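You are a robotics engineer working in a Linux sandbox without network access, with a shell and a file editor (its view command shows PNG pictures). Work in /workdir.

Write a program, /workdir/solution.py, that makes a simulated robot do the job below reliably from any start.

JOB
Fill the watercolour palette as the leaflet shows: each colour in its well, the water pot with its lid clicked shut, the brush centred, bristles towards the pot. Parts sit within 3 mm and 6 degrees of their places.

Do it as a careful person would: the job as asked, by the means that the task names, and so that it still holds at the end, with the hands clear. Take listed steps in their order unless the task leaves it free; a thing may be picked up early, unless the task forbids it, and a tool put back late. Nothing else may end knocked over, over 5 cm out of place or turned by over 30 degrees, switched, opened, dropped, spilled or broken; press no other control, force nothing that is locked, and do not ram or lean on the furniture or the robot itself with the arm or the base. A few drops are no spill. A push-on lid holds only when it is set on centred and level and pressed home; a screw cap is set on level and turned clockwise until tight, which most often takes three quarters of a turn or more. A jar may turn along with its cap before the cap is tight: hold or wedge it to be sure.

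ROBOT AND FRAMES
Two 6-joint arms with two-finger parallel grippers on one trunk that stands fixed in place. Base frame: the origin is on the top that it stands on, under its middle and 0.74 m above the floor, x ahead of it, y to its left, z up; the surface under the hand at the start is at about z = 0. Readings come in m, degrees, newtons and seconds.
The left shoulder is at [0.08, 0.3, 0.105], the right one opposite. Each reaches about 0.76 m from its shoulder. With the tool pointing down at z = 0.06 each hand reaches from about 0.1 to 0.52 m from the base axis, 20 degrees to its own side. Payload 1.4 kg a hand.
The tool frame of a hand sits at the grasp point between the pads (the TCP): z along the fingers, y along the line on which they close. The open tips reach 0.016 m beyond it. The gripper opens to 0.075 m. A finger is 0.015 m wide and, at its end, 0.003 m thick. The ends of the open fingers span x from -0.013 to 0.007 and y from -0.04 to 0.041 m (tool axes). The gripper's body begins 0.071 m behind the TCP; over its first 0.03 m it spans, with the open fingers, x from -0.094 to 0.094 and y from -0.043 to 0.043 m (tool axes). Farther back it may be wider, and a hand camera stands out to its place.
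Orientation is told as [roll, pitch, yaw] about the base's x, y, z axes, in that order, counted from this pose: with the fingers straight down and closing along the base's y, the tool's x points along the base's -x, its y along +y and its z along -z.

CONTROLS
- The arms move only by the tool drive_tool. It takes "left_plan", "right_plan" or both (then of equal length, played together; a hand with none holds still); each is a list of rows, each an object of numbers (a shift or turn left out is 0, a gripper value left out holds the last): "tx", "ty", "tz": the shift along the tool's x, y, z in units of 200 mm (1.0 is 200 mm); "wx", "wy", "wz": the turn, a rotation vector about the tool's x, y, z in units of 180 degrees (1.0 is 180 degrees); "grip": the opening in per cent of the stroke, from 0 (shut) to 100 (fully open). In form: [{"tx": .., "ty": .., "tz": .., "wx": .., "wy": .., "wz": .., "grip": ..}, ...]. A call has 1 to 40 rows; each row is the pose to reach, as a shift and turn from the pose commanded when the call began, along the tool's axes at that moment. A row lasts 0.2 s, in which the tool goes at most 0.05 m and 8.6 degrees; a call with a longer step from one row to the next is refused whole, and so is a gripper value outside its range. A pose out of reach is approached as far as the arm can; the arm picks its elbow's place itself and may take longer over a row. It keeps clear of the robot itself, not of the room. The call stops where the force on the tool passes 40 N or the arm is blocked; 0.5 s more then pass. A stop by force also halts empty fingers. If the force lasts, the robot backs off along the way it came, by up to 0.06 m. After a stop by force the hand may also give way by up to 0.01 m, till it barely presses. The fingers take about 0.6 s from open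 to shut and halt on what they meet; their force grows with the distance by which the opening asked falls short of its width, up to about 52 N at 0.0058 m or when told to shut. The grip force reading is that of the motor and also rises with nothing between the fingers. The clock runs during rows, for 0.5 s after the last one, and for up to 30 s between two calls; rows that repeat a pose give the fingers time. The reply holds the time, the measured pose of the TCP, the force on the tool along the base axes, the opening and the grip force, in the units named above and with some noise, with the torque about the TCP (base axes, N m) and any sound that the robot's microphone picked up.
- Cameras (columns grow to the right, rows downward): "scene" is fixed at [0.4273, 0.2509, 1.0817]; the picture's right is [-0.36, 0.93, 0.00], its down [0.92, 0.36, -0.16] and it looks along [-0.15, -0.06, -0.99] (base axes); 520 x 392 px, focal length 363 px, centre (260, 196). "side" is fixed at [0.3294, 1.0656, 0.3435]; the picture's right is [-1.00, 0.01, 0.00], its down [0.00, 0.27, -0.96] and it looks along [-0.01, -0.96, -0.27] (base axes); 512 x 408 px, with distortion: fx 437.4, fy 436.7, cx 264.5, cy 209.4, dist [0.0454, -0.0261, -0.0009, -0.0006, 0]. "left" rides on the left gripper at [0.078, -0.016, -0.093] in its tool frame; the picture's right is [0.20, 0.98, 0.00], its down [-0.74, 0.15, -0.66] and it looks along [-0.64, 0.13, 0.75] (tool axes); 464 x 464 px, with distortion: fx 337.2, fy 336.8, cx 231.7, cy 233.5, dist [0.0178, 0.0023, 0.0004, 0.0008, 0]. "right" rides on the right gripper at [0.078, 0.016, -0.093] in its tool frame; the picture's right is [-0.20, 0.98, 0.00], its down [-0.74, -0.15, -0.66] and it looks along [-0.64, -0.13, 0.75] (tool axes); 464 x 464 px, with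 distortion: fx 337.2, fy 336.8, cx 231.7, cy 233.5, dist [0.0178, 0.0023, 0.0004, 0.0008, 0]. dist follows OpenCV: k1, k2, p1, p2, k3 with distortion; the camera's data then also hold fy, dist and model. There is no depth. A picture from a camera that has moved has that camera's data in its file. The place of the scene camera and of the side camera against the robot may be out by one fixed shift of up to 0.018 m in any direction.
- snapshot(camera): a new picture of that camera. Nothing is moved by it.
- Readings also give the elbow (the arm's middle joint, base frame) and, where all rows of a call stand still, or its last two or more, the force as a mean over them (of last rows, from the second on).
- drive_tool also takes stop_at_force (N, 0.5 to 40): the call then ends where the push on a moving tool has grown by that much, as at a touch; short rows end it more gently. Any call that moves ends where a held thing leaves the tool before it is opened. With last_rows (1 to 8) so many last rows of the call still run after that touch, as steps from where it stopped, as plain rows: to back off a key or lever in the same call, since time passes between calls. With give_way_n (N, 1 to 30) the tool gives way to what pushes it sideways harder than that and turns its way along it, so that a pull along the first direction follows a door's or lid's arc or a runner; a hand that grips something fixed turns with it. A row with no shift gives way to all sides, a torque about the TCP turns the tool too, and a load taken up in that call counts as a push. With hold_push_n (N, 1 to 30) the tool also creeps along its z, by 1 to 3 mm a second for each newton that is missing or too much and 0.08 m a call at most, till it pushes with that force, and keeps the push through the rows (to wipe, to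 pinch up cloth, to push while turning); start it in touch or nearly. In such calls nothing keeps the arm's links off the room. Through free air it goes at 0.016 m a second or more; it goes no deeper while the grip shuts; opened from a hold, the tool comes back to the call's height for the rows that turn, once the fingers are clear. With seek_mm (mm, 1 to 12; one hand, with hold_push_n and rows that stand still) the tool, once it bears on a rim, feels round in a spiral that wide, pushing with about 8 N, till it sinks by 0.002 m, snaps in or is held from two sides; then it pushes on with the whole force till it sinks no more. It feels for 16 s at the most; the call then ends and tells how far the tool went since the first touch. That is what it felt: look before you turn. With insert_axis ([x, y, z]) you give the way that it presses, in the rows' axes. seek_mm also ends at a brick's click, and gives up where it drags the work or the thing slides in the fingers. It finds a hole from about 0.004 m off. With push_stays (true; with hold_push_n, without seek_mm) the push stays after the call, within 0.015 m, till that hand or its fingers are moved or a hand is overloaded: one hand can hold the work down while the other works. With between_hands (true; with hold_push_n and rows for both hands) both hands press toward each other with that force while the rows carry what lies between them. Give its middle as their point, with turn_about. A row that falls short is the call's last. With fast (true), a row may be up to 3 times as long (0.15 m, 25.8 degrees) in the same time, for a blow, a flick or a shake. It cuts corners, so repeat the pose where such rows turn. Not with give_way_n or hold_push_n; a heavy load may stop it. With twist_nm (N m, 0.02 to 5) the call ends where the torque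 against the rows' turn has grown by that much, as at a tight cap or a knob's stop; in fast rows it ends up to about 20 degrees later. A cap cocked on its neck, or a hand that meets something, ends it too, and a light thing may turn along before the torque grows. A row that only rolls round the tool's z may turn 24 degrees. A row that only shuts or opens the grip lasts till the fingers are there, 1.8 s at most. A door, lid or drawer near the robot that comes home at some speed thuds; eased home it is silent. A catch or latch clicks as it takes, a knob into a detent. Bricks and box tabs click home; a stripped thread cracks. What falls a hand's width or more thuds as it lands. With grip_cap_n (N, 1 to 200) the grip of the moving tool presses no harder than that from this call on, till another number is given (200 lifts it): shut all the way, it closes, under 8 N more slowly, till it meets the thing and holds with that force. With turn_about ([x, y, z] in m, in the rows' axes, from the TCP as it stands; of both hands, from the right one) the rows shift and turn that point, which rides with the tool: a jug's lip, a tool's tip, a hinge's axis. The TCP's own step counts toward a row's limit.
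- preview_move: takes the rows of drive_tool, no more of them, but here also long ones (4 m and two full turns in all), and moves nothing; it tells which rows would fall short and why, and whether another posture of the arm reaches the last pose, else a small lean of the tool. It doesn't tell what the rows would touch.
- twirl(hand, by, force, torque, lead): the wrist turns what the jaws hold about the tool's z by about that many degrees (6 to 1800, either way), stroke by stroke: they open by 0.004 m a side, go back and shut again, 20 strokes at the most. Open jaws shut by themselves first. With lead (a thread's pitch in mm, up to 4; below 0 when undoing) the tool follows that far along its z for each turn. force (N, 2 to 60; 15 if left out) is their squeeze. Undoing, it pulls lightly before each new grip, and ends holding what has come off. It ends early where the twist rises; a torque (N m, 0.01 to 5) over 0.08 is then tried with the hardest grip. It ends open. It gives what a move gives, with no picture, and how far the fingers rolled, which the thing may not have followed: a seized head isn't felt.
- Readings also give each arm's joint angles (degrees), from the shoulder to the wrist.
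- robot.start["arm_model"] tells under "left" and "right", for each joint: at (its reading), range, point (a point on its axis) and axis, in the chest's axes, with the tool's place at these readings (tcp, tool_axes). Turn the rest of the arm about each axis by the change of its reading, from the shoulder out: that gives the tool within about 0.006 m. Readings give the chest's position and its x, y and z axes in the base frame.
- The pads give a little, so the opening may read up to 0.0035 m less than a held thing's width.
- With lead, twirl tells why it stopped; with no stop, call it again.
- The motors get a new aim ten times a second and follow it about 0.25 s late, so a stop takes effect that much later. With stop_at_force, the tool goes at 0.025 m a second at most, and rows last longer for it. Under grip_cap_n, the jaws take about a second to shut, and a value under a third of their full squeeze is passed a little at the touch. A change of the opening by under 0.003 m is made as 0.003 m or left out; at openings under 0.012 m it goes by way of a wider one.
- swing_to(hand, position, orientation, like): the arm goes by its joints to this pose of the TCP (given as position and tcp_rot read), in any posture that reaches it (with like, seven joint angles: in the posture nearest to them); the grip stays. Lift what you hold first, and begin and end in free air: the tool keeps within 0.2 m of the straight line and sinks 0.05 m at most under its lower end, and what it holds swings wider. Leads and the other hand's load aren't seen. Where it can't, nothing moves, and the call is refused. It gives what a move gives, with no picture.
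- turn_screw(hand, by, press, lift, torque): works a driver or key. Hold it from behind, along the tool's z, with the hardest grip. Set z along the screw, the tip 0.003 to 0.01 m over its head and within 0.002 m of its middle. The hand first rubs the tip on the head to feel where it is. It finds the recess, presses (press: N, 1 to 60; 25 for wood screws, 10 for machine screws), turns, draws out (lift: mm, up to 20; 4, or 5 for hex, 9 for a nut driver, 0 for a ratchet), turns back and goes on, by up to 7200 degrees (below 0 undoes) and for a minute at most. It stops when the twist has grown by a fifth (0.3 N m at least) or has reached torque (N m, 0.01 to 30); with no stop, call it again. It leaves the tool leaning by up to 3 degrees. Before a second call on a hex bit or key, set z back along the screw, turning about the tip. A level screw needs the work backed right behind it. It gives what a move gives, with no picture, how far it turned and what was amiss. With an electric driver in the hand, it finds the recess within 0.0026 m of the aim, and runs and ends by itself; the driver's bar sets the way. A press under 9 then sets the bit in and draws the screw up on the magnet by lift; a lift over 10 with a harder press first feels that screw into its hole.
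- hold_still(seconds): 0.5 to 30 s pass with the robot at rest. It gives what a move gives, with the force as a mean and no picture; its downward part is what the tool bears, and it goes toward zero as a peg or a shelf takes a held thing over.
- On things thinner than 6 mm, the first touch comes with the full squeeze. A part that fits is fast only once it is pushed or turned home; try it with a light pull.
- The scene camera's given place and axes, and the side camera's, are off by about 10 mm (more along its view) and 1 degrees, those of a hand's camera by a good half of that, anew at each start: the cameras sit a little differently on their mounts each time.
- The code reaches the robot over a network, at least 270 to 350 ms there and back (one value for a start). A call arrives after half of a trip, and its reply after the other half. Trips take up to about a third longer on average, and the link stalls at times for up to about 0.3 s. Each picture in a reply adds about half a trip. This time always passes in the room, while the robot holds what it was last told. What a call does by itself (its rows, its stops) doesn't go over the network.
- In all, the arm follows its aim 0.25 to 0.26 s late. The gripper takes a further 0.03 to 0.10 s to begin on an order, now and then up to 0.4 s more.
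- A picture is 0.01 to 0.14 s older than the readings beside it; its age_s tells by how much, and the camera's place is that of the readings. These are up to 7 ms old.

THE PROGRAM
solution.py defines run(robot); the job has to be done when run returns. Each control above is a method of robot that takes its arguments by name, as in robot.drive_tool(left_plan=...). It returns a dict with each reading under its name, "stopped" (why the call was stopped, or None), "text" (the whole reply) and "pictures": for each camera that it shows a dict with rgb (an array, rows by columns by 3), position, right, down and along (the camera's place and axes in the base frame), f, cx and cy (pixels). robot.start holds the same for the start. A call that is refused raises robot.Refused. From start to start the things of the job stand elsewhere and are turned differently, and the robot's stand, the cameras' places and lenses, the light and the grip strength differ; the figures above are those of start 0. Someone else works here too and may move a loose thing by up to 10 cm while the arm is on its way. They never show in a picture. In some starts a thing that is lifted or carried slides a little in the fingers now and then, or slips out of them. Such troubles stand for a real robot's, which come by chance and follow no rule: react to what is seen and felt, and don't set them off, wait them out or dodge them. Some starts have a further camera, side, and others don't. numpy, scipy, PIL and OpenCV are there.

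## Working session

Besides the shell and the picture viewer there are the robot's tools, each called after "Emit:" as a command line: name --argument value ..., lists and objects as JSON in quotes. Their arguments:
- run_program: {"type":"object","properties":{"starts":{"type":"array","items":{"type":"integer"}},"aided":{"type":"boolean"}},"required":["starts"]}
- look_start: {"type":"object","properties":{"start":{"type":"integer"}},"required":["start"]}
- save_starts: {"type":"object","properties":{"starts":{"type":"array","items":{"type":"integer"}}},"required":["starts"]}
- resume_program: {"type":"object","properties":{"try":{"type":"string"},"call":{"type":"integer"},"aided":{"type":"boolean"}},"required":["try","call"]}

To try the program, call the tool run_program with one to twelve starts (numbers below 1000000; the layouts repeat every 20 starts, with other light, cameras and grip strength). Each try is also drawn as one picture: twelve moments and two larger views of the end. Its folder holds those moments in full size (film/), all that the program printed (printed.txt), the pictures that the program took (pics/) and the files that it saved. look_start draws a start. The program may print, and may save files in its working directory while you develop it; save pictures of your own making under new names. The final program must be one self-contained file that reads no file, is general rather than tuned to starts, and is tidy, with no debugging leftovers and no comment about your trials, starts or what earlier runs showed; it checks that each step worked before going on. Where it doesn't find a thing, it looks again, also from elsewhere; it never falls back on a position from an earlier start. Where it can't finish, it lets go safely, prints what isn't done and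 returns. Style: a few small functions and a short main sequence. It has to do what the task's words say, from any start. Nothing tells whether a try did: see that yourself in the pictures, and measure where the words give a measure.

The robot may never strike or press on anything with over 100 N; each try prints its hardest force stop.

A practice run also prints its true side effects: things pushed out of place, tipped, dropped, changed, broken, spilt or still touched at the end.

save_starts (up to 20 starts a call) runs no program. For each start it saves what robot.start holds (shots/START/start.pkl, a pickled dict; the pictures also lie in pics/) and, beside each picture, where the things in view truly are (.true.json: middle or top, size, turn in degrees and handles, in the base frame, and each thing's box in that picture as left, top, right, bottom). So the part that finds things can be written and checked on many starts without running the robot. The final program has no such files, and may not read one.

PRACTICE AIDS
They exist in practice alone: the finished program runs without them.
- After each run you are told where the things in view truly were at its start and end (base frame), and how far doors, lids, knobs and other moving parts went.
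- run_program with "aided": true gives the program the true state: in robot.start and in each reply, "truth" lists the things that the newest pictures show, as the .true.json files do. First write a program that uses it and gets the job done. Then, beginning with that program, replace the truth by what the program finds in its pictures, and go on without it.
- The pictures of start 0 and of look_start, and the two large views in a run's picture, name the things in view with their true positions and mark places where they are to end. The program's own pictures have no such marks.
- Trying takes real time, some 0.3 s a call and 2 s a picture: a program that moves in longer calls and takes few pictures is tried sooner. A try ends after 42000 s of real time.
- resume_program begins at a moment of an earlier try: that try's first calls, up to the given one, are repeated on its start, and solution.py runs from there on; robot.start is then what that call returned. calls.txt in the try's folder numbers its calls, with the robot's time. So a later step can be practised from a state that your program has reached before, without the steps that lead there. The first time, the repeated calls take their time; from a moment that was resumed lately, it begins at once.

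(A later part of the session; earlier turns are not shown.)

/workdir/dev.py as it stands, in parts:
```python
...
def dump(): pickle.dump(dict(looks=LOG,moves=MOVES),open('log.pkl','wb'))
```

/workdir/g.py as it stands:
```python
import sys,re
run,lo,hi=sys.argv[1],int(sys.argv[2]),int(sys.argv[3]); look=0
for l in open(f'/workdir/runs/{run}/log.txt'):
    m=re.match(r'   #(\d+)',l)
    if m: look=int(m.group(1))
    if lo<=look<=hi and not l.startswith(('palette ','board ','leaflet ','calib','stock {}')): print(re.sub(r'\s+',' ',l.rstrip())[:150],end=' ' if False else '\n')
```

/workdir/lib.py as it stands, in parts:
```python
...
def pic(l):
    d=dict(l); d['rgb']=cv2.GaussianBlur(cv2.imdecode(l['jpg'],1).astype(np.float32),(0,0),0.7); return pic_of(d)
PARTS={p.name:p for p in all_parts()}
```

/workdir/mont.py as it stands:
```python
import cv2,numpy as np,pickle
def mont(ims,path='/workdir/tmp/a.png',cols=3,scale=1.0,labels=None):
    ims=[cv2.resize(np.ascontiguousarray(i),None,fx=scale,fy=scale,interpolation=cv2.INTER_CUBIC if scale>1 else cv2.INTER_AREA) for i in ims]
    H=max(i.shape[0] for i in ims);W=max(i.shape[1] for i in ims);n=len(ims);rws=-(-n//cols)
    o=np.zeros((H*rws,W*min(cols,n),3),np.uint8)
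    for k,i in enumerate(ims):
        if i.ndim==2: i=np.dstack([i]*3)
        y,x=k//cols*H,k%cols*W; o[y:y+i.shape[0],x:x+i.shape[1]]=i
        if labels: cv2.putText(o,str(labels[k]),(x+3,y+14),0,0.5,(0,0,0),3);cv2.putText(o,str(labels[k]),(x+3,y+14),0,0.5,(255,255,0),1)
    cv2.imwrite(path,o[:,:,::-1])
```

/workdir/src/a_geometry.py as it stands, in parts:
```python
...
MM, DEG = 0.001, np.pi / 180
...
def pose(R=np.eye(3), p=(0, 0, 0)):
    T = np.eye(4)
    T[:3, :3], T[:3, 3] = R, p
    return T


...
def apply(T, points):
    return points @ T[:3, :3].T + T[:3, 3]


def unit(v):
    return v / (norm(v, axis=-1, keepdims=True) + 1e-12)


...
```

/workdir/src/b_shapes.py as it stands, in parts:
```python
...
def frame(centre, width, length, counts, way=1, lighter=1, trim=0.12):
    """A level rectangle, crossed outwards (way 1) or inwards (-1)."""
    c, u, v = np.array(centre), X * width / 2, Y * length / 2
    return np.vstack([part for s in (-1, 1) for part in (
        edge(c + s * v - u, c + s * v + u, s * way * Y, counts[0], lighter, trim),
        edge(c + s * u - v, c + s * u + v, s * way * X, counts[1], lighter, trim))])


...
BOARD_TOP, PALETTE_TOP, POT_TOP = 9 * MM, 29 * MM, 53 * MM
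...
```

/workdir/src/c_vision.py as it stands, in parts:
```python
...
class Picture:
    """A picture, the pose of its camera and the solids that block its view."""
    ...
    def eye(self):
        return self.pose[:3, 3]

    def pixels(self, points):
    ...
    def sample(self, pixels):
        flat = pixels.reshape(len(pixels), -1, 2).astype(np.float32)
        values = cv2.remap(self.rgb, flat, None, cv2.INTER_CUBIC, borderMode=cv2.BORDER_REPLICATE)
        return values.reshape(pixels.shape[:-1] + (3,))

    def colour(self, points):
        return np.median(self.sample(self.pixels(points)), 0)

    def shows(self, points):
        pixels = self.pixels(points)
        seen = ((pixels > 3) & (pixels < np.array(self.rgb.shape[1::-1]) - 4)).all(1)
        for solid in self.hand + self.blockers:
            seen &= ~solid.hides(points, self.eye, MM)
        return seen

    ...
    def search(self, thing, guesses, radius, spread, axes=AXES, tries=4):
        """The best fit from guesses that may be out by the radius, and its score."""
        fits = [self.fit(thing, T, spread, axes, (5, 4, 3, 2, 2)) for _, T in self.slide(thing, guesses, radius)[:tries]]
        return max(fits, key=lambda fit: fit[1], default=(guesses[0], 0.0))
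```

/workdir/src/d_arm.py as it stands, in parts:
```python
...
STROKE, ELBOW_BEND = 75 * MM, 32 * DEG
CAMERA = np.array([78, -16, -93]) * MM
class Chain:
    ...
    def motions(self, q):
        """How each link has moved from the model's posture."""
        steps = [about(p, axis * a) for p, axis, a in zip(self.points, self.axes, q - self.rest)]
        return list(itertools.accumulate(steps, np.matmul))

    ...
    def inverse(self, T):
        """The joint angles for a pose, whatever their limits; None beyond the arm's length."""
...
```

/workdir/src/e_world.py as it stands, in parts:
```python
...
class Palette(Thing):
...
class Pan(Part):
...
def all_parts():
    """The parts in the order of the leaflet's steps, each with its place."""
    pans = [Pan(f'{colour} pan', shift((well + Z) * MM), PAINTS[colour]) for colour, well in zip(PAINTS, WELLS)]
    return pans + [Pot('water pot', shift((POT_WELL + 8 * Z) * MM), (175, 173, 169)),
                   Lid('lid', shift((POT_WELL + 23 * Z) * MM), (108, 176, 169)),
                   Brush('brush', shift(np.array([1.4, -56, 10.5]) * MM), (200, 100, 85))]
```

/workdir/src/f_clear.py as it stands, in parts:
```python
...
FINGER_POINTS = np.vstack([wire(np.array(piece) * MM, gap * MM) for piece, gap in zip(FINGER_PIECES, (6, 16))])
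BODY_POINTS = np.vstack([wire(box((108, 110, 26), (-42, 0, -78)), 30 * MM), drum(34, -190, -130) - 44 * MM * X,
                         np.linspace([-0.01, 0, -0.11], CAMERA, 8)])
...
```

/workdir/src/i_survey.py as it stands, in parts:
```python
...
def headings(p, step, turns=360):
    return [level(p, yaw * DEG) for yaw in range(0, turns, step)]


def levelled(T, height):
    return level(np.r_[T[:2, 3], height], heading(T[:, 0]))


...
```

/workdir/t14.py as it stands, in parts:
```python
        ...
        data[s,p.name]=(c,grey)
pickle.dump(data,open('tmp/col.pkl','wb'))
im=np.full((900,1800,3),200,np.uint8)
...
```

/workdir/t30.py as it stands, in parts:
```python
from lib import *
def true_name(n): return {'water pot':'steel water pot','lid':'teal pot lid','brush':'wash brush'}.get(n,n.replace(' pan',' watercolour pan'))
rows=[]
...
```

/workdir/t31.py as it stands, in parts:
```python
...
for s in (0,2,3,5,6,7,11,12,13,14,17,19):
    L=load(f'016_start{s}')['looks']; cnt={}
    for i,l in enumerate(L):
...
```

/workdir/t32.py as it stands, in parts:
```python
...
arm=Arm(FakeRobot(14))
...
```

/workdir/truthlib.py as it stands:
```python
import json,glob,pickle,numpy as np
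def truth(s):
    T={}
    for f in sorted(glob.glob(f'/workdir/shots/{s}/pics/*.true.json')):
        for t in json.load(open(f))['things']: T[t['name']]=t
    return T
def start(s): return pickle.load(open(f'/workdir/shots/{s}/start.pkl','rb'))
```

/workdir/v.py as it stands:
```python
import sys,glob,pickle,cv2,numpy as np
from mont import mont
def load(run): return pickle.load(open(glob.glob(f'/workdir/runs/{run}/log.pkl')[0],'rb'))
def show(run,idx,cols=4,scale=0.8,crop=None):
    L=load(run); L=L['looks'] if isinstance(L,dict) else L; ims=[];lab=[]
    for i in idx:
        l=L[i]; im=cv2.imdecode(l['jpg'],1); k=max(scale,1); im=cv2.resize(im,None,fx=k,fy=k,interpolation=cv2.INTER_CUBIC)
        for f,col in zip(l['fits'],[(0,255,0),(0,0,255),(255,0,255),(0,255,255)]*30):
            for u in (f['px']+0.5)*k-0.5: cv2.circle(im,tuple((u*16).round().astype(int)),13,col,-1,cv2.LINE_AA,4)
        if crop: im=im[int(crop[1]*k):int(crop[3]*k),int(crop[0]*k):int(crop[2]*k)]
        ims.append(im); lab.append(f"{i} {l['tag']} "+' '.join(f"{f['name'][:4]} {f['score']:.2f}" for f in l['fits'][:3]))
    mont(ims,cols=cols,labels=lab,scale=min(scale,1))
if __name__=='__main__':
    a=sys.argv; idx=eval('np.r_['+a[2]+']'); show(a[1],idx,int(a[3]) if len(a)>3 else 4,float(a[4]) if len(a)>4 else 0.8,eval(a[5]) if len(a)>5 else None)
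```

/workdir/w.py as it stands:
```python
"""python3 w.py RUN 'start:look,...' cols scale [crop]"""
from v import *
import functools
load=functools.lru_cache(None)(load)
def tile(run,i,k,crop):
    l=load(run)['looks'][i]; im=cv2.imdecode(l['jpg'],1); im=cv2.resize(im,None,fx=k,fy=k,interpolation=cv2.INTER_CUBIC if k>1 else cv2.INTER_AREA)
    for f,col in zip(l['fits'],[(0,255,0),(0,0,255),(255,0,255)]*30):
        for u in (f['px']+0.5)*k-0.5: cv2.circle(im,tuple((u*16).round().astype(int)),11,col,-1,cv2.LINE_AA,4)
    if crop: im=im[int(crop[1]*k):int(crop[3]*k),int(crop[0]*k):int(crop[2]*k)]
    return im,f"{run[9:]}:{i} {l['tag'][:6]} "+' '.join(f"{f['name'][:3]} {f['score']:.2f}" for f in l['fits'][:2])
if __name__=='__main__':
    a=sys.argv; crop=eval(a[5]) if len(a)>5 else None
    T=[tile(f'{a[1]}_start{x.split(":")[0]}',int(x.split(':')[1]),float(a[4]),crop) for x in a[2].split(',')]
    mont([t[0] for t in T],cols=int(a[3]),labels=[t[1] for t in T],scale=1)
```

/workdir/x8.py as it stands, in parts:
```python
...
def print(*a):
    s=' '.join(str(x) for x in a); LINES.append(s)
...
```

View /workdir/tmp/a.png

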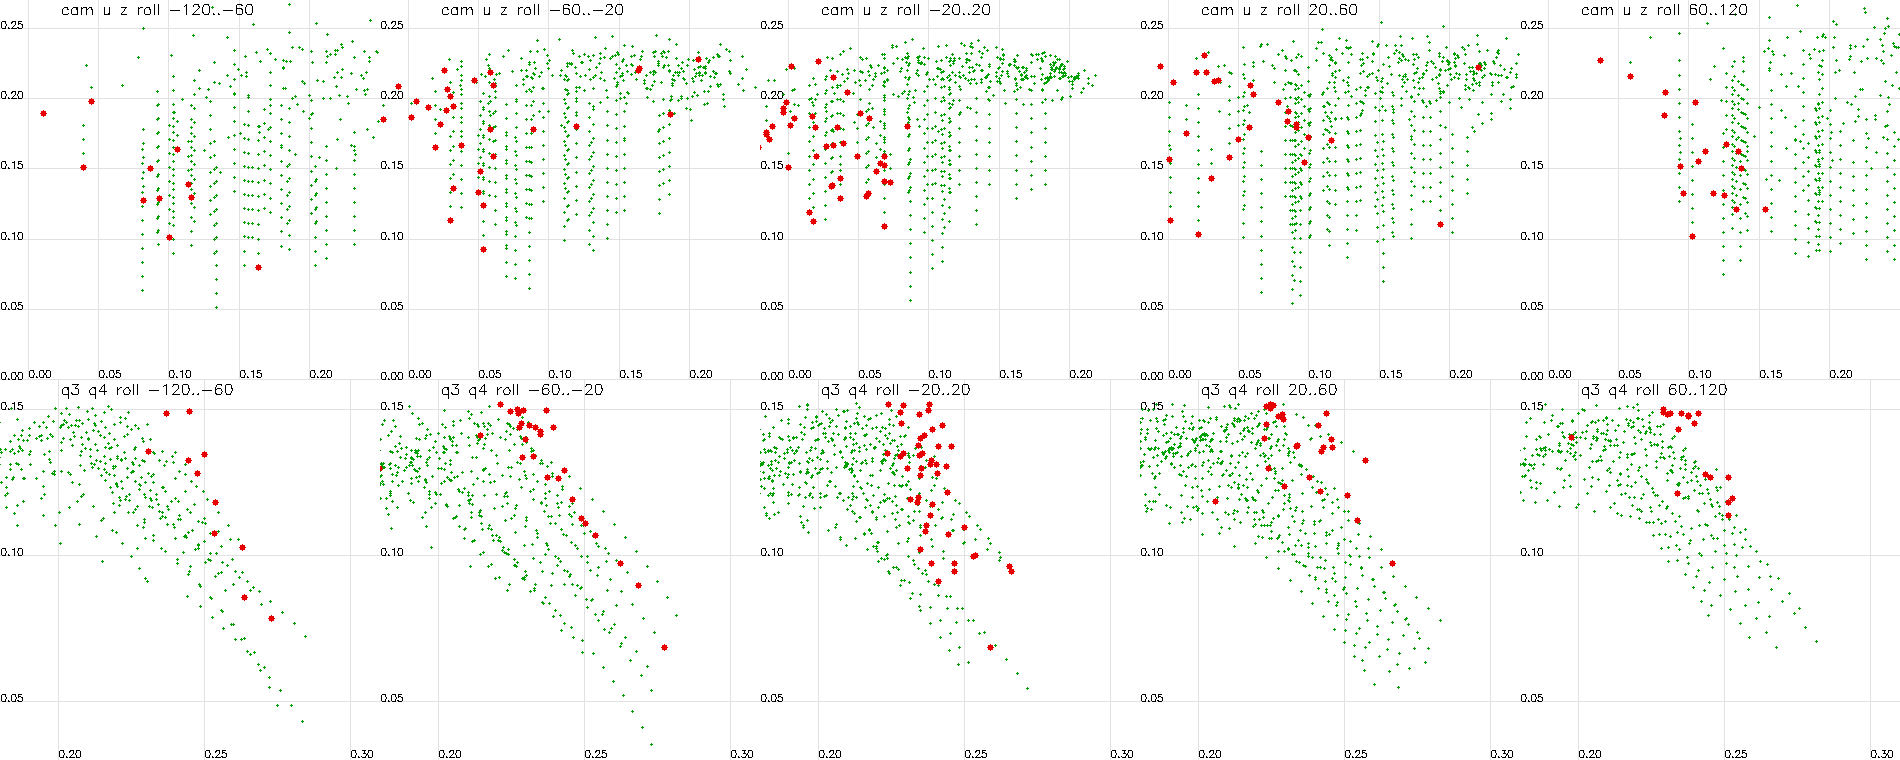

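```bash
cd /workdir && cat > t36.py <<'E'
from t32 import *
from scipy.optimize import minimize
Q=np.array([arm.chain.inverse(d[0]) for d in D]); lab=np.array([d[1] for d in D]); kk=np.array([d[2] for d in D])
wr=np.array([apply(d[0]@inv(arm.chain.tool),arm.chain.wrist) for d in D])
m=(np.degrees(Q[:,2])>118)&(norm(wr[:,:2],axis=1)>0.14)&(np.array([norm(d[0][:2,3]) for d in D])>0.15)&(np.array([norm(apply(d[0],CAMERA)[:2]) for d in D])>0.1)
sh,el=arm.chain.points[1],arm.chain.points[2]; a=unit(el-sh); U=pose(np.c_[a,Y,np.cross(a,Y)],sh)   # x along upper arm, z towards the front
Ts=np.array([inv(arm.chain.motions(q)[1]@U)@d[0] for d,q,k in zip(D,Q,m) if k]); lab=lab[m]
print(len(lab),lab.sum())
fin=FINGER_POINTS+Y*STROKE/2
groups=dict(fin=np.vstack([fin,fin*[1,-1,1]]),body=BODY_POINTS,cam=CAMERA[None])
P={k:np.einsum('nij,pj->npi',Ts[:,:3,:3],v)+Ts[:,None,:3,3] for k,v in groups.items()}
def dist(p,x):
    lo=np.array([x[0],-x[1],-0.05]); hi=np.array([0.26,x[1],x[2]])
    d=np.maximum(lo-p,p-hi); return np.where((d<0).all(-1),d.max(-1),norm(np.maximum(d,0),axis=-1))
def gap(x):
    c=np.einsum('nij,j->ni',Ts[:,:3,:3],x[3:6])+Ts[:,:3,3]
    return np.minimum(dist(c,x)-x[6],dist(P['fin'],x).min(1)-x[7])
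def loss(x):
    g=gap(x)/0.003; return np.sum(np.where(lab,4*np.logaddexp(0,g)**0.7,np.logaddexp(0,-g)**0.7))
x=np.array([-0.03,0.03,0.03,0.078,-0.016,-0.093,0.03,0.01])
for _ in range(2): x=minimize(loss,x,method='Nelder-Mead',options=dict(maxfev=700,initial_simplex=np.vstack([x,x+0.01*np.eye(8)]))).x
print((x*1000).round(),loss(x)); g=gap(x)*1000
print('blocked gaps',np.sort(g[lab==1]).round()); print('free gaps',np.sort(g[lab==0])[:60].round())
E
time python3 t36.py
```

```text
1821 121
[ -32.   31.   82.   68.  -19. -120.   18.   -6.] 509.6237577989474
blocked gaps [-24. -23. -22. -22. -18. -17. -17. -17. -17. -16. -16. -16. -16. -15. -15. -15. -14. -13. -13. -13. -13. -13. -13. -13. -13. -13. -13. -12. -11. -11. -11. -11. -11.
 -11. -10. -10. -10. -10. -10.  -9.  -9.  -9.  -9.  -9.  -8.  -8.  -8.  -8.  -8.  -8.  -8.  -8.  -7.  -7.  -7.  -7.  -7.  -7.  -7.  -6.  -6.  -6.  -6.  -6.  -6.  -6.
  -6.  -5.  -5.  -5.  -5.  -5.  -5.  -5.  -5.  -4.  -4.  -4.  -3.  -3.  -3.  -3.  -3.  -2.  -2.  -2.  -2.  -2.  -2.  -2.  -1.  -1.  -1.  -1.  -0.   1.   1.   1.   1.
   2.   2.   3.   3.   4.   4.   4.   5.   6.   7.   7.   7.   8.  10.  11.  12.  18.  26.  30.  31.  33.  40.]
free gaps [-8. -8. -8. -8. -8. -7. -7. -7. -7. -7. -7. -6. -6. -6. -6. -5. -5. -5. -5. -4. -4. -4. -4. -4. -4. -4. -4. -4. -4. -3. -3. -3. -3. -3. -3. -3. -2. -2. -2. -2. -2. -2.
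 -2. -2. -2. -2. -2. -2. -2. -2. -2. -2. -1. -1. -1. -1. -1. -1. -1. -1.]
real	1m1.692s
user	0m56.906s
sys	0m4.946s
```

```bash
cd /workdir && python3 g.py 016_start7 92 122 | grep -v mismatch | cut -c1-100; python3 w.py 016 '7:93,7:96,7:97,7:98,7:99,7:102,7:103,7:104,7:105,7:106,3:48,3:49,3:53,3:55,3:56' 5 1.3 '(110,90,350,310)'
```

```text
 #92 check_palette palette 0.61 [ 0.5 -0.1 0.3 -0.1 -0.2 -0.3]
 #92 sees green pan 0.78 [ 0.6 -0.3 1.2 -0. 1.1 -0.1] in palette [ 0.6 -0.3 1.2]
home? green pan [ 0.6 -0.3 1.2 -0. 1.1 -0.1]
== green pan True t 607.1 cpu 72 (array([-0.1, -0. , -0. ]), 0, 0.0)
take brown pan 66.3
 #93 sees brown pan 0.76 [ 0.3 1.8 -0.3 0.8 0.2 2.6]
 #94 sees brown pan 0.70 [-1.1 0.6 -0. -0.6 -0.8 0.2]
 #95 sees brown pan 0.67 [ 0.5 0.8 -0.7 -0.4 -0.5 0.1]
 #96 check_held brown pan 0.70 [-0.3 -0.7 -0.3 0.8 0.5 1. ]
way in inf
 #97 check_held brown pan 0.81 [ 0. 0.9 0. 0.5 0.1 -0.7]
stock {'brown pan': 5.8}
take brown pan 45.8
 #99 sees brown pan 0.62 [ 0.9 -0.7 -0.6 0.9 -1.9 -0.5]
 #100 sees brown pan 0.59 [ 0. 0.2 1. -0.1 -0.4 0. ]
 #101 sees brown pan 0.58 [-0.3 -0.1 0.1 -0.2 0.1 0.4]
 #102 sees brown pan 0.55 [ 0.2 0. -0.6 0.2 0. -0.1]
 #103 check_held brown pan 0.53 [ 0.1 0.1 1.2 -0.1 -0.1 -0. ]
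way in inf
 #104 check_held brown pan 0.58 [ -1.9 1.1 5. 0.3 -34.9 -0.7]
attempt: the arm did not get where it was sent
take_stock: the arm did not get where it was sent
way in inf
 #105 check_held brown pan 0.70 [ -1.3 -0.7 -6.1 0. -41.8 0. ]
 STOPPED drive_tool stopped in row 40 (left hand): the force on the tool passed its limit at 42 N (t
 SHORT left hand out of reach, approached as far as the arm can: row 40 (row 40: the arm would meet 
attempt: stopped in row 40 (left hand): the force on the tool passed its limit at 42 N (the readings
way in inf
 #106 check_held brown pan 0.74 [-0.7 -0.2 1.3 -0.2 -6.1 -0.1]
stock {'brown pan': 4.6}
take brown pan 55.3
 #108 sees brown pan 0.93 [-0.3 1.2 -0.9 -0.1 0.4 -0.2]
 #109 sees brown pan 0.91 [ 0.4 -0.6 -0.2 0.2 -0.3 -0.1]
 #110 sees brown pan 0.88 [-0.1 0.7 0.3 -0.2 0.1 0.2]
 #111 check_held brown pan 0.72 [ 0.1 0.8 -0.6 1.1 -0.6 2.3]
way in inf
 #112 check_held brown pan 0.41 [-0.4 0.2 -0.7 0.3 4.5 0.6]
stock {'brown pan': 3.7}
take brown pan 6.6
 #114 sees brown pan 0.79 [ 0.3 -0.1 -0.4 -0.3 -1.1 0.4]
 #115 sees brown pan 0.79 [-0.6 0.9 0.2 -0. 0.2 -0.1]
 #116 sees brown pan 0.81 [-0.1 -0.1 -0.2 -0.1 0.3 0.1]
 #117 sees brown pan 0.80 [ 0.2 -0.4 -0.1 0. -0. -0. ]
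 #118 check_held brown pan 0.82 [ 0. -0.7 0.2 -0.2 -0. 0. ]
way in 3.1
 #119 check_held brown pan 0.80 [ 0. 0. 0.1 -0.1 -0.1 0.1]
 #119 check_palette palette 0.67 [-1.3 -1.3 0.5 0. 0. 0.3]
 #120 check_held brown pan 0.79 [-0. -0. -0.1 -0. 0.1 0. ] in palette [-2.1 0.7 13.8]
 #120 check_palette palette 0.62 [ 1.1 0.1 -0.4 -0.1 0. -0. ]
 #121 check_held brown pan 0.78 [-0. 0. -0. 0.1 0.1 0. ] in palette [-2.1 1.9 13.6]
 #121 check_palette palette 0.63 [-0.1 0. 0.3 0. 0. 0.1]
 height 0.7
 #122 check_palette palette 0.62 [ 0.5 0.3 -0.1 -0. -0.1 -0.3]
 #122 sees brown pan 0.79 [-0.3 -0.9 1.2 -0.1 0.5 0.1] in palette [-0.3 -0.9 1.2]
home? brown pan [-0.3 -0.9 1.2 -0.1 0.5 0.1]
== brown pan True t 867.6 cpu 109 (array([-0.7, -0.8, -0. ]), 0, 0.0)
take black pan 9.9
```

View /workdir/tmp/a.png

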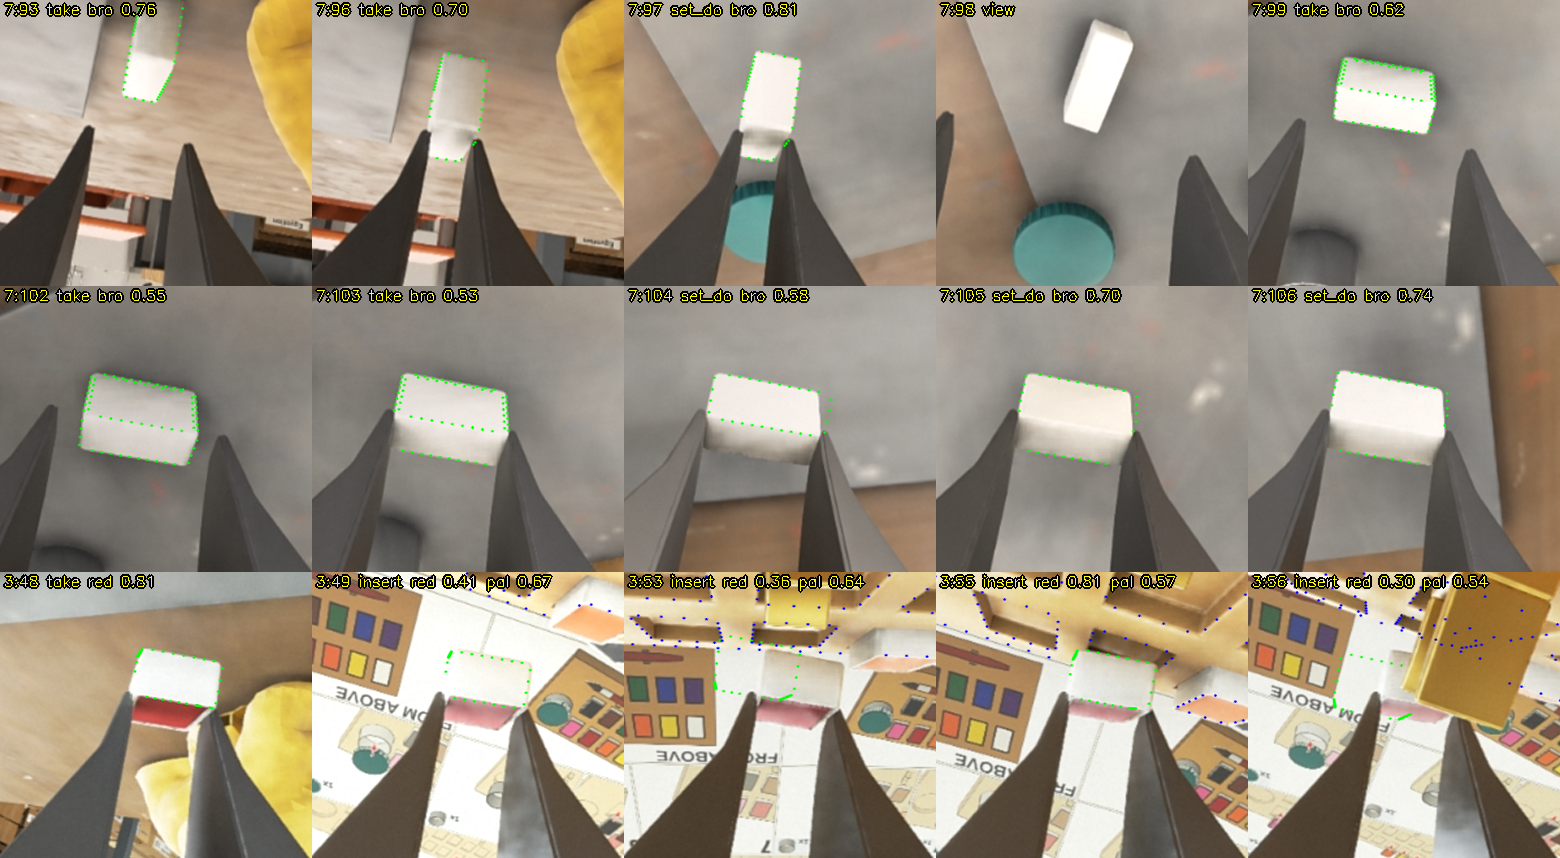

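```bash
cd /workdir && grep -m1 "^stock" runs/016_start14/log.txt; for a in "0 38 43" "13 22 29" "6 24 26" "7 15 17" "7 143 146" "19 202 206" "0 143 152"; do set -- $a; echo "-- $a"; python3 g.py 016_start$1 $2 $3 | grep -v -E "mismatch|check_pal" | cut -c1-100; done
```

```text
stock {'white pan': 6.9, 'yellow pan': 3.7, 'orange pan': 6.3, 'red pan': 5.1, 'pink pan': 4.1, 'purple pan': 2.9, 'blue pan': 5.8, 'green pan': 2.8, 'brown pan': 7.5, 'black pan': 5.4, 'water pot': 8.4, 'lid': 7.7, 'brush': 6.7}
-- 0 38 43
 #38 check_held white pan 0.83 [ 0.3 0.1 -0.2 -0.1 0.4 -0.1] in palette [ 0.6 2.4 15.2]
 #39 check_held white pan 0.82 [ 0.1 0. -0.1 -0.1 -0.3 0.1] in palette [ 0.6 2.7 14.6]
 #40 check_held white pan 0.82 [-0.1 0. 0.1 -0. 0.3 0. ] in palette [ 0.9 0.7 14.9]
 height 2.5
 #41 sees white pan 0.81 [-0.8 -0.3 3.7 -1.5 11.3 0.3] in palette [-0.8 -0.3 3.7]
home? white pan [-0.8 -0.3 3.7 -1.5 11.3 0.3]
 #42 sees white pan 0.75 [-0.7 -0. 2.9 1.7 19.9 -0.5] in palette [-0.7 -0. 2.9]
home? white pan [-0.7 -0. 2.9 1.7 19.9 -0.5]
attempt: the white pan does not sit in its place
take white pan 12.9
 #43 sees white pan 0.81 [-0.1 -0.8 1.4 -1.7 -0.7 -1. ] in palette [ 0.1 -0.3 3.7]
-- 13 22 29
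 #22 check_held white pan 0.83 [-0. 0.1 0. -0.1 -0. 0. ] in palette [-0.1 -3.2 13.1]
 #23 check_held white pan 0.83 [-0. 0. 0. 0.1 -0. -0. ] in palette [-0.7 -2.5 13.9]
 height 2.8
 #24 sees white pan 0.80 [-0.5 2.3 6. 3.9 3.7 1. ] in palette [-0.5 2.3 6. ]
home? white pan [-0.5 2.3 6. 3.9 3.7 1. ]
 #25 sees white pan 0.71 [ -0.8 3.3 4.3 16.8 -18.6 -5.7] in palette [-0.8 3.3 4.3]
home? white pan [ -0.8 3.3 4.3 16.8 -18.6 -5.7]
attempt: the white pan does not sit in its place
take white pan 20.4
 #26 sees white pan 0.80 [ 2.3 0.4 -2.7 -5.4 13.2 3.3] in palette [0.9 3.6 2.6]
attempt: the white pan lies otherwise than it seemed
take white pan 14.9
 #27 sees white pan 0.79 [-1.4 1. -0.2 -0.1 1.3 0. ] in palette [-0.6 4.7 2.4]
 #28 sees white pan 0.75 [ 0.3 -0.9 0.9 -1.7 0.7 0.4] in palette [-0.3 3.6 3.2]
 #29 sees white pan 0.77 [-0.9 -0.4 -0.4 -6.9 5. 1.5] in palette [-1.2 3.2 2.7]
attempt: the white pan lies otherwise than it seemed
take white pan 8.5
-- 6 24 26
 #24 sees white pan 0.81 [ 0.7 0.7 0.1 1.3 -4.6 0.6]
 #25 sees white pan 0.75 [ 0.4 0.4 -0.6 7.7 -2.1 0.9]
attempt: the white pan lies otherwise than it seemed
take white pan 6.9
 #26 sees white pan 0.83 [ 0.3 0.1 1.4 -2.1 -0. -0.6]
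-- 7 15 17
 #15 sees white pan 0.77 [ 0.4 -0.4 0.8 1. -5. -0.3]
 #16 sees white pan 0.76 [-0.3 -0.3 0.2 0. -2.3 -0.1]
attempt: the white pan lies otherwise than it seemed
take white pan 7.0
 #17 sees white pan 0.85 [-1.2 1.5 0.6 2.5 0.1 -0.1]
-- 7 143 146
 #143 check_held water pot 0.65 [-0. -0. 0. 0. 0. 0.] in palette [-0.4 0.6 17.1]
 height 0.1
 #144 sees water pot 0.76 [-0.6 0.2 -1. -0.3 -0.1 -0. ] in palette [-0.6 0.2 -1. ]
home? water pot [-0.6 0.2 -1. -0.3 -0.1 -0. ]
== water pot True t 1018.2 cpu 123 (array([-0.6, -1.4, 0. ]), 0, 28.0)
take lid 0.2
 #145 sees lid 0.66 [ 4.1 -5.4 1. 0.6 0.3 10. ]
attempt: the lid lies otherwise than it seemed
take lid 0.2
 #146 sees lid 0.66 [ 0.5 -0.8 -0.4 -0.2 -0.1 -0. ]
-- 19 202 206
 #202 sees lid 0.63 [ 0.2 0.1 -1.1 -2.1 2.8 -0. ]
 #203 sees lid 0.59 [ 0. 0.7 -1.3 -13.7 -2.4 0.1]
attempt: the lid lies otherwise than it seemed
take lid 0.3
 #204 sees lid 0.60 [ 0. -1.5 3. 13.6 -1.4 -1.2]
attempt: the lid lies otherwise than it seemed
take lid 0.8
 #205 sees lid 0.59 [ 0.1 -0.5 -1.9 -0.3 3.2 0. ]
 #206 sees lid 0.54 [-0. 0.7 0.5 0. 0.4 0. ]
-- 0 143 152
 #143 sees lid 0.50 [ 1. -1.7 -0.1 1.3 0.1 0. ]
 #144 sees lid 0.44 [-0.3 0.2 0.5 -0. -0.4 0. ]
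attempt: the lid is not where it was
stock {'lid': 8.0}
take lid 4.1
 #146 sees lid 0.65 [-0.6 -0.1 -0.5 0.2 -0. -0. ]
 #147 sees lid 0.60 [ 0.6 -0.1 0.4 -0.2 0. 0. ]
 #148 sees lid 0.61 [ 0.1 -0.1 0.3 -0.1 0. 0. ]
 #149 check_held lid 0.47 [ 1. 1.6 5.9 0.7 0.3 -0. ]
way in 0.1
 #150 check_held lid 0.48 [-0.5 1.6 0.9 0.8 0.3 -0. ]
 #151 check_held lid 0.51 [-0.1 1.6 0.9 0.5 -0. 0. ] in palette [ 0.1 4.3 18.4]
 #152 check_held lid 0.51 [-0. 0. -0. 0.1 0. -0. ] in palette [ 0. 5.1 19.8]
 height 8.5
attempt: the lid did not go in
way in 0.6
```

```bash
cd /workdir && python3 w.py 016 '0:41,0:42,13:24,13:25,13:26,6:25,7:16,7:145,19:203,0:144,2:55,2:59,2:72,2:83,2:87' 5 1.1 '(90,20,370,300)'
```

```text
(no output)
```

View /workdir/tmp/a.png

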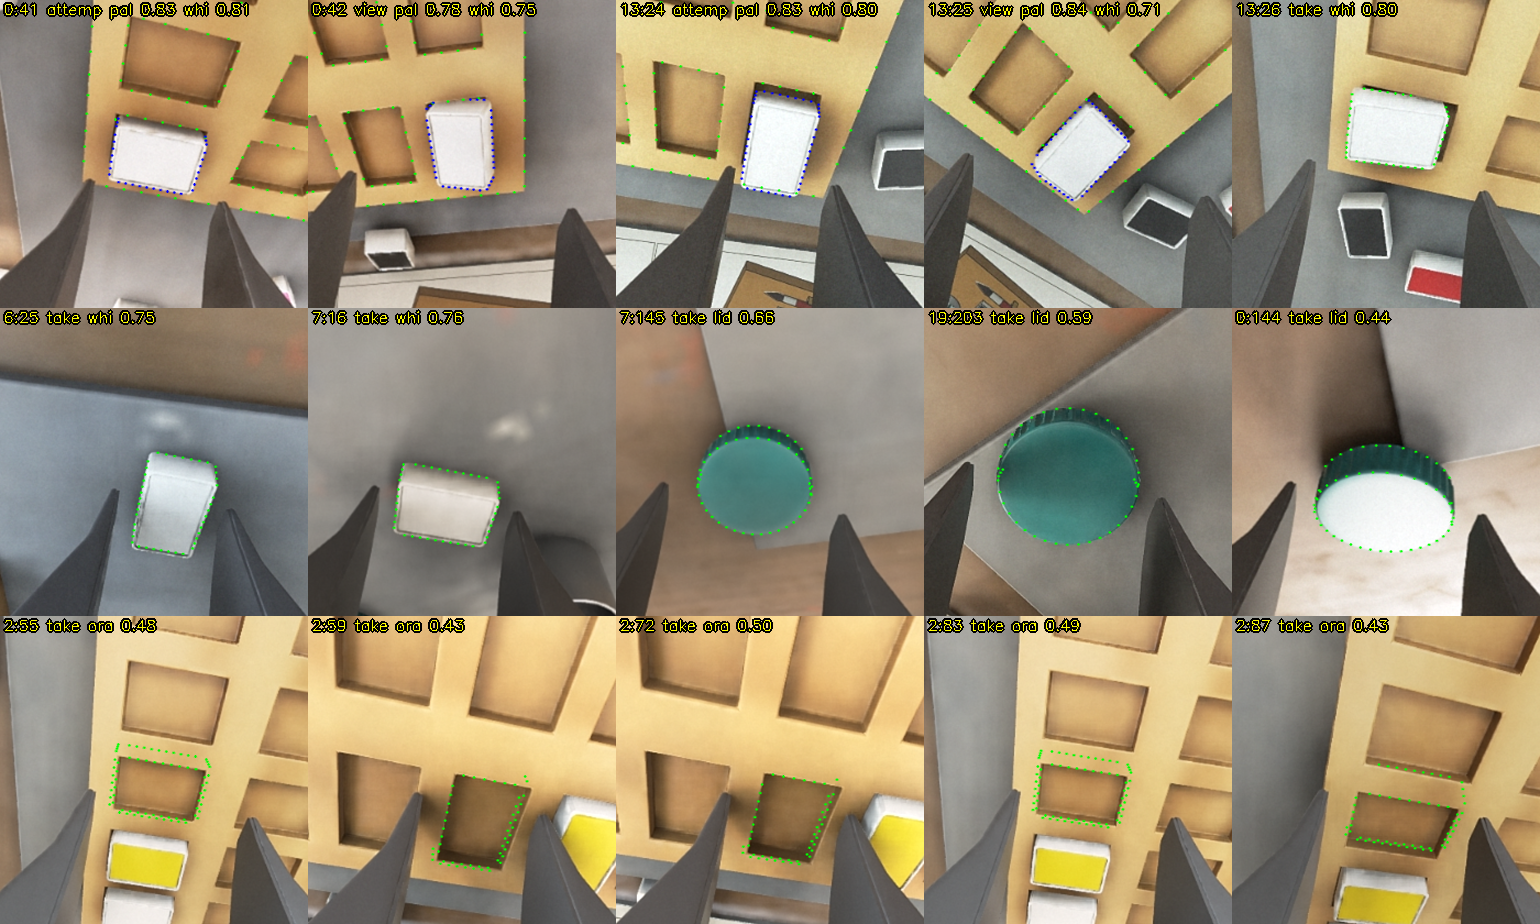

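```bash
cd /workdir && ls runs/016_start14/pics | head -5; ls runs/016_start14/pics | grep scene | head -4; cat t19.py | head -60; grep -E "^== (orange|brown)" runs/016_start14/log.txt; python3 g.py 016_start14 36 48 | cut -c1-90
```

```text
000_left.json
000_left.png
000_right.json
000_right.png
000_scene.json
000_scene.json
000_scene.png
005_scene.json
005_scene.png
from t15 import *
import lib
REG=pickle.load(open('tmp/reg.pkl','rb'))
for run in ('011_start0','011_start3'):
    b,tr=world(run); L=load(run)['looks']; s=int(run[-1]); found=[]; t0=time.time()
    scene=Picture(start(s)['pictures']['scene']); scene.pose=b.palette.pose@inv(REG[s][1])@REG[s][0]; scene.blockers=b.leaflet.solids()
    for i,l in enumerate(L[7:],7):
        p=pic(l); p.blockers=b.leaflet.solids()+FIXTURES[1:]; pts=[q for q in lib.blobs(p,14) if norm(q-p.eye)<0.3]
        found+=sightings(b,p,scene,pts,b.parts)
    m=match(found,b.parts); print(run,len(found),time.time()-t0)
    for part in b.parts:
        own=sorted([round(c,1) for q,T,c in found if q is part and norm(T[:3,3]-tr[part.name])<0.02]); other=sorted([(round(c,1),min(tr,key=lambda n:norm(tr[n]-T[:3,3])) if min(norm(v-T[:3,3]) for v in tr.values())<0.02 else '-') for q,T,c in found if q is part and norm(T[:3,3]-tr[part.name])>0.02])
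        print(part.name,(round(m[part][0],1),((m[part][1][:3,3]-tr[part.name])*1000).round(),round(np.degrees(np.arccos(m[part][1][2,2]))),truth(s)[true_name(part.name)]['tilt']) if part in m else None,own[:3],other[:2])
== orange pan True t 332.4 cpu 83 (array([317.9, -79.6, -14. ]), 0, 66.0)
== brown pan True t 967.2 cpu 184 (array([-36.2,  55.5,  -0. ]), 0, 0.0)
 #36 check_held yellow pan 0.66 [ 0.1 0.1 -0.3 -0. 0.1 0.1]
 #36 check_palette palette 0.81 [ 2.4 1.5 -0.1 -0.4 0.1 -0.2]
 #37 check_held yellow pan 0.77 [-0.1 0. 0.1 -0.1 0.1 -0. ] in palette [ 1.5 2.1 14.7]
 #37 check_palette palette 0.69 [-1. -0.8 -0.1 -0.1 0.1 0.2]
 #38 check_held yellow pan 0.76 [ 0. 0. -0. 0. -0. 0.2] in palette [ 1.3 2.5 14.6]
 #38 check_palette palette 0.71 [ 0.9 0.1 0. -0. 0. -0.1]
 height 3.2
 #39 check_palette palette 0.72 [-0.2 0.2 0.4 0. -0. -0. ]
 #39 sees yellow pan 0.80 [-0.2 -0.4 1.2 -0.8 0.9 0.3] in palette [-0.2 -0.4 1.2]
 mismatch 1.8
home? yellow pan [-0.2 -0.4 1.2 -0.8 0.9 0.3]
== yellow pan True t 284.4 cpu 80 (array([-1. , -0.5, -0. ]), 0, 0.0)
take orange pan 10.4
 #40 sees orange pan 0.68 [-1.4 -2.9 -2. 0.4 0.3 -0.5]
 mismatch 1.3
 #41 sees orange pan 0.72 [ 1. 0.8 -0.4 -0.1 0.1 -0. ]
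 mismatch 2.2
 #42 sees orange pan 0.72 [-0.1 0.6 0.7 0.1 0. -0.3]
 mismatch 3.6
 #43 sees orange pan 0.74 [ 0.3 0.1 -0.6 -0.1 0. 0.2]
 mismatch 3.6
 #44 check_held orange pan 0.71 [-0.3 0.1 0. 0. -0.1 0. ]
way in 1.0
 #45 check_held orange pan 0.67 [ 0.2 -0.2 0. -0.5 -0.1 0.4]
 #45 check_palette palette 0.74 [ 0.2 0.7 0.4 0.2 -0.1 0. ]
 #46 check_held orange pan 0.63 [ 0.5 -0. 0.5 0. -0.1 0. ] in palette [ 0.5 3.1 14.8]
 #46 check_palette palette 0.65 [-0.8 -1.1 -0.2 0. 0.1 0.2]
 #47 check_held orange pan 0.67 [ 0. 0. 0. 0. -0.1 -0.1] in palette [ 1.7 1.5 13.4]
 #47 check_palette palette 0.65 [ 0.5 -0.1 0.1 0. 0. -0. ]
 height 0.9
 #48 check_palette palette 0.62 [ 0.7 0.9 0.3 0.1 -0. -0.2]
 #48 sees orange pan 0.73 [-0.1 -0.3 0.9 -0.3 0.1 0.3] in palette [-0.1 -0.3 0.9]
 mismatch 3.7
home? orange pan [-0.1 -0.3 0.9 -0.3 0.1 0.3]
== orange pan True t 332.4 cpu 83 (array([317.9, -79.6, -14. ]), 0, 66.0)
take red pan 29.9
```

```bash
cd /workdir && cat > t37.py <<'E'
from lib import *
def true_name(n): return {'water pot':'steel water pot','lid':'teal pot lid','brush':'wash brush'}.get(n,n.replace(' pan',' watercolour pan'))
# colours of pans sitting in the palette, as seen in inspect / insert pictures, and at first approach
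np.set_printoptions(precision=0)
for s in (0,2,3,5,6,7,11,12,13,14,17,19):
    L=load(f'016_start{s}')['looks']; out={}
    for i,l in enumerate(L):
        for f in l['fits']:
            if f['name'] in('orange pan','brown pan','red pan','pink pan','yellow pan') and f['score']>0.6 and l['tag'] in ('take','attempt','view'):
                if unit(apply(inv(f['T']),l['pose'][:3,3]))[2]<0.5: continue
                o=out.setdefault(f['name'],{})
                if l['tag'] not in o:
                    p=pic(l); o[l['tag']]=p.colour(apply(f['T'],Pan.face))
    print(s,' | '.join(n[:3]+' '+' '.join(','.join(str(int(x)) for x in c) for c in out[n].values()) for n in ('orange pan','brown pan') if n in out))
E
python3 t37.py; python3 v.py 016_start14 7:19 4 0.8
```

```text
0 ora 254,197,140 232,114,47 241,139,73 | bro 194,120,83 133,83,57 135,84,58
2 ora 254,195,134 | bro 162,103,70 143,90,65 149,96,69
3 ora 254,164,78 254,181,99 | bro 196,143,112 152,96,67 163,102,68
5 ora 254,183,93 254,165,75 254,182,93 | bro 164,100,68 180,109,74 199,122,83
6 ora 227,136,69 241,156,77 253,158,72
7 ora 238,133,59 253,141,59 233,139,66 | bro 226,221,211 141,85,56 160,98,66
11 ora 253,195,139 225,114,45 254,140,69 | bro 151,94,66 108,71,53 108,68,49
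12 ora 254,208,164 254,150,62 233,153,83 | bro 179,136,114 143,86,55 144,84,52
13 ora 212,133,69 240,151,72 237,170,99 | bro 124,81,54 141,90,59 141,94,68
14 ora 194,123,66 107,63,39 104,65,46 | bro 211,193,168 222,133,59 203,122,59
17 ora 250,180,118 254,171,97 247,148,75 | bro 170,110,85 158,99,72 121,72,49
19 ora 233,181,122 241,129,51 229,124,49 | bro 118,71,47
```

View /workdir/tmp/a.png

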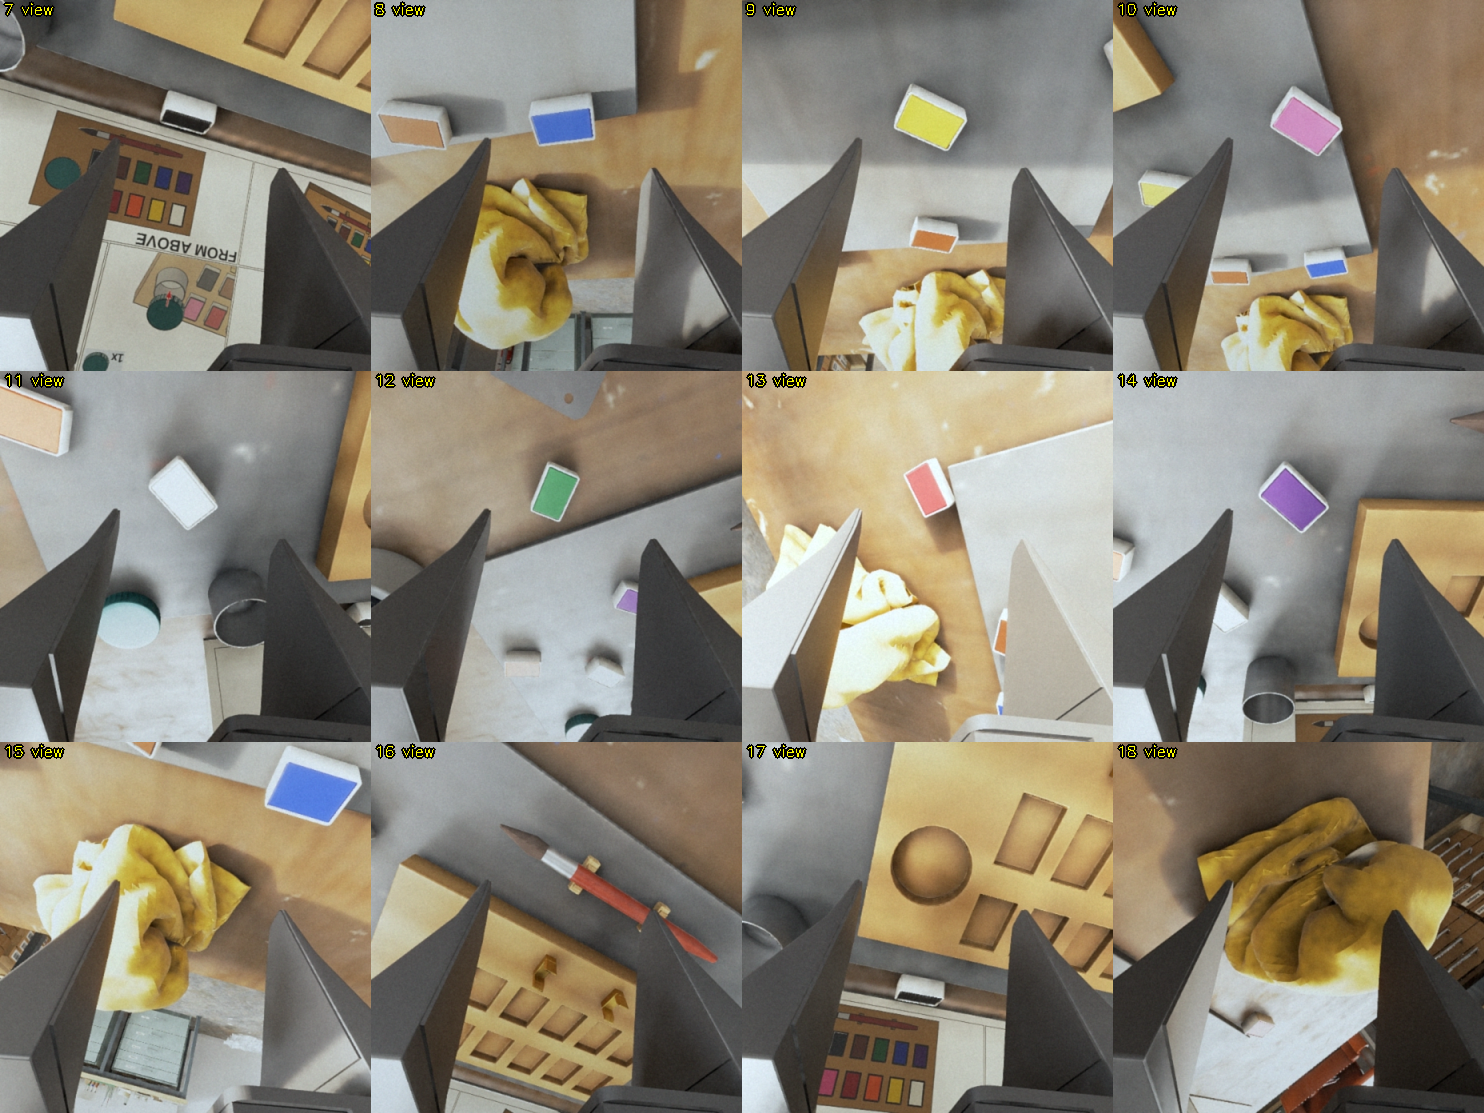

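```bash
cd /workdir && cat > t38.py <<'E'
from lib import *
import json,os
def true_name(n): return {'water pot':'steel water pot','lid':'teal pot lid','brush':'wash brush'}.get(n,n.replace(' pan',' watercolour pan'))
RIM=frame((0,0,7),22.6,34.6,(5,7))
def rim(p,T):
    pts=apply(T,RIM[:,None,:3]+np.linspace(-0.7,0.7,5)[:,None]*MM*RIM[:,None,6:9])
    ok=p.shows(pts[:,2]); 
    if ok.sum()<6: return None
    c=p.sample(p.pixels(pts[ok])); c=c[np.arange(len(c)),c.min(2).argmax(1)]
    return np.percentile(c,60,axis=0)
D=[]
def add(s,i,tag,p,T,name,sc):
    e=apply(inv(T),p.eye); pts=apply(T,Pan.face)
    if unit(e)[2]<0.35 or p.shows(pts).sum()<4: return
    r=rim(p,T)
    if r is not None: D.append(dict(s=s,i=i,tag=tag,name=name,c=p.colour(pts[p.shows(pts)]),rim=r,d=norm(e),elev=unit(e)[2],sc=sc))
for s in (0,2,3,5,6,7,11,12,13,14,17,19):
    run=f'016_start{s}'; L=load(run)['looks']; first={}; n={}
    def who(l,T):
        c={k:np.array(l['truth'][true_name(k)]['centre']) for k in PARTS if 'pan' in k and true_name(k) in l['truth']}
        k=min(c,key=lambda k:norm(c[k]-T[:3,3])); return k if norm(c[k]-T[:3,3])<0.022 else None
    for i,l in enumerate(L):
        for f in l['fits']:
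            if 'pan' in f['name'] and f['score']>0.6:
                k=who(l,f['T']); key=(k,l['tag']); n[key]=n.get(key,0)+1
                if k is None or n[key]>3: continue
                if l['tag']=='take': first.setdefault(k,f['T'])
                if l['truth'][true_name(k)]['tilt']<60: add(s,i,l['tag'],pic(l),f['T'],k,f['score'])
    end=min(i for i,l in enumerate(L) if l['tag']=='take')
    for i in range(end):
        p=pic(L[i])
        for k,T in first.items():
            if norm(T[:3,3]-p.eye)<0.33 and p.shows(T[None,:3,3]).all() and T[2,2]>0.7:
                T2,sc=p.search(PARTS[k],[T],0.01,(5,5,3,3,3,3))
                if sc>0.55: add(s,i,'survey',p,T2,k,sc)
    pal=[f['before'] for l in L for f in l['fits'] if f['name']=='palette'][0]
    f=sorted(glob.glob(f'runs/{run}/pics/*_scene.json'))[2]; data=json.load(open(f)); data=data.get('camera',data) if isinstance(data.get('camera'),dict) else data
    data['rgb']=cv2.imread(f[:-4]+'png')[:,:,::-1]; sc=Picture(data); P=Palette(all_parts())
    T,score=sc.search(P,headings((0.35,0.15,PALETTE_TOP),3),0.25,(30,30,25,1,1,2),tries=12); sc.pose=levelled(pal,PALETTE_TOP)@inv(T)@sc.pose
    for k,T in first.items():
        if T[2,2]>0.7: add(s,-1,'scene',sc,T,k,1)
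    print(s,len(D),score,flush=True)
pickle.dump(D,open('tmp/col.pkl','wb'))
E
python3 t38.py
```

```text
0 96 0.8179920870244153
2 213 0.8726998572362022
3 307 0.880210480493922
5 418 0.8842511457923382
6 506 0.8569235383375016
7 603 0.8408619513829221
11 714 0.8407396965099856
12 808 0.8361064150263801
13 926 0.8643534469867753
14 1031 0.8020328218310026
17 1120 0.8020238386056276
19 1225 0.876190188819863
```

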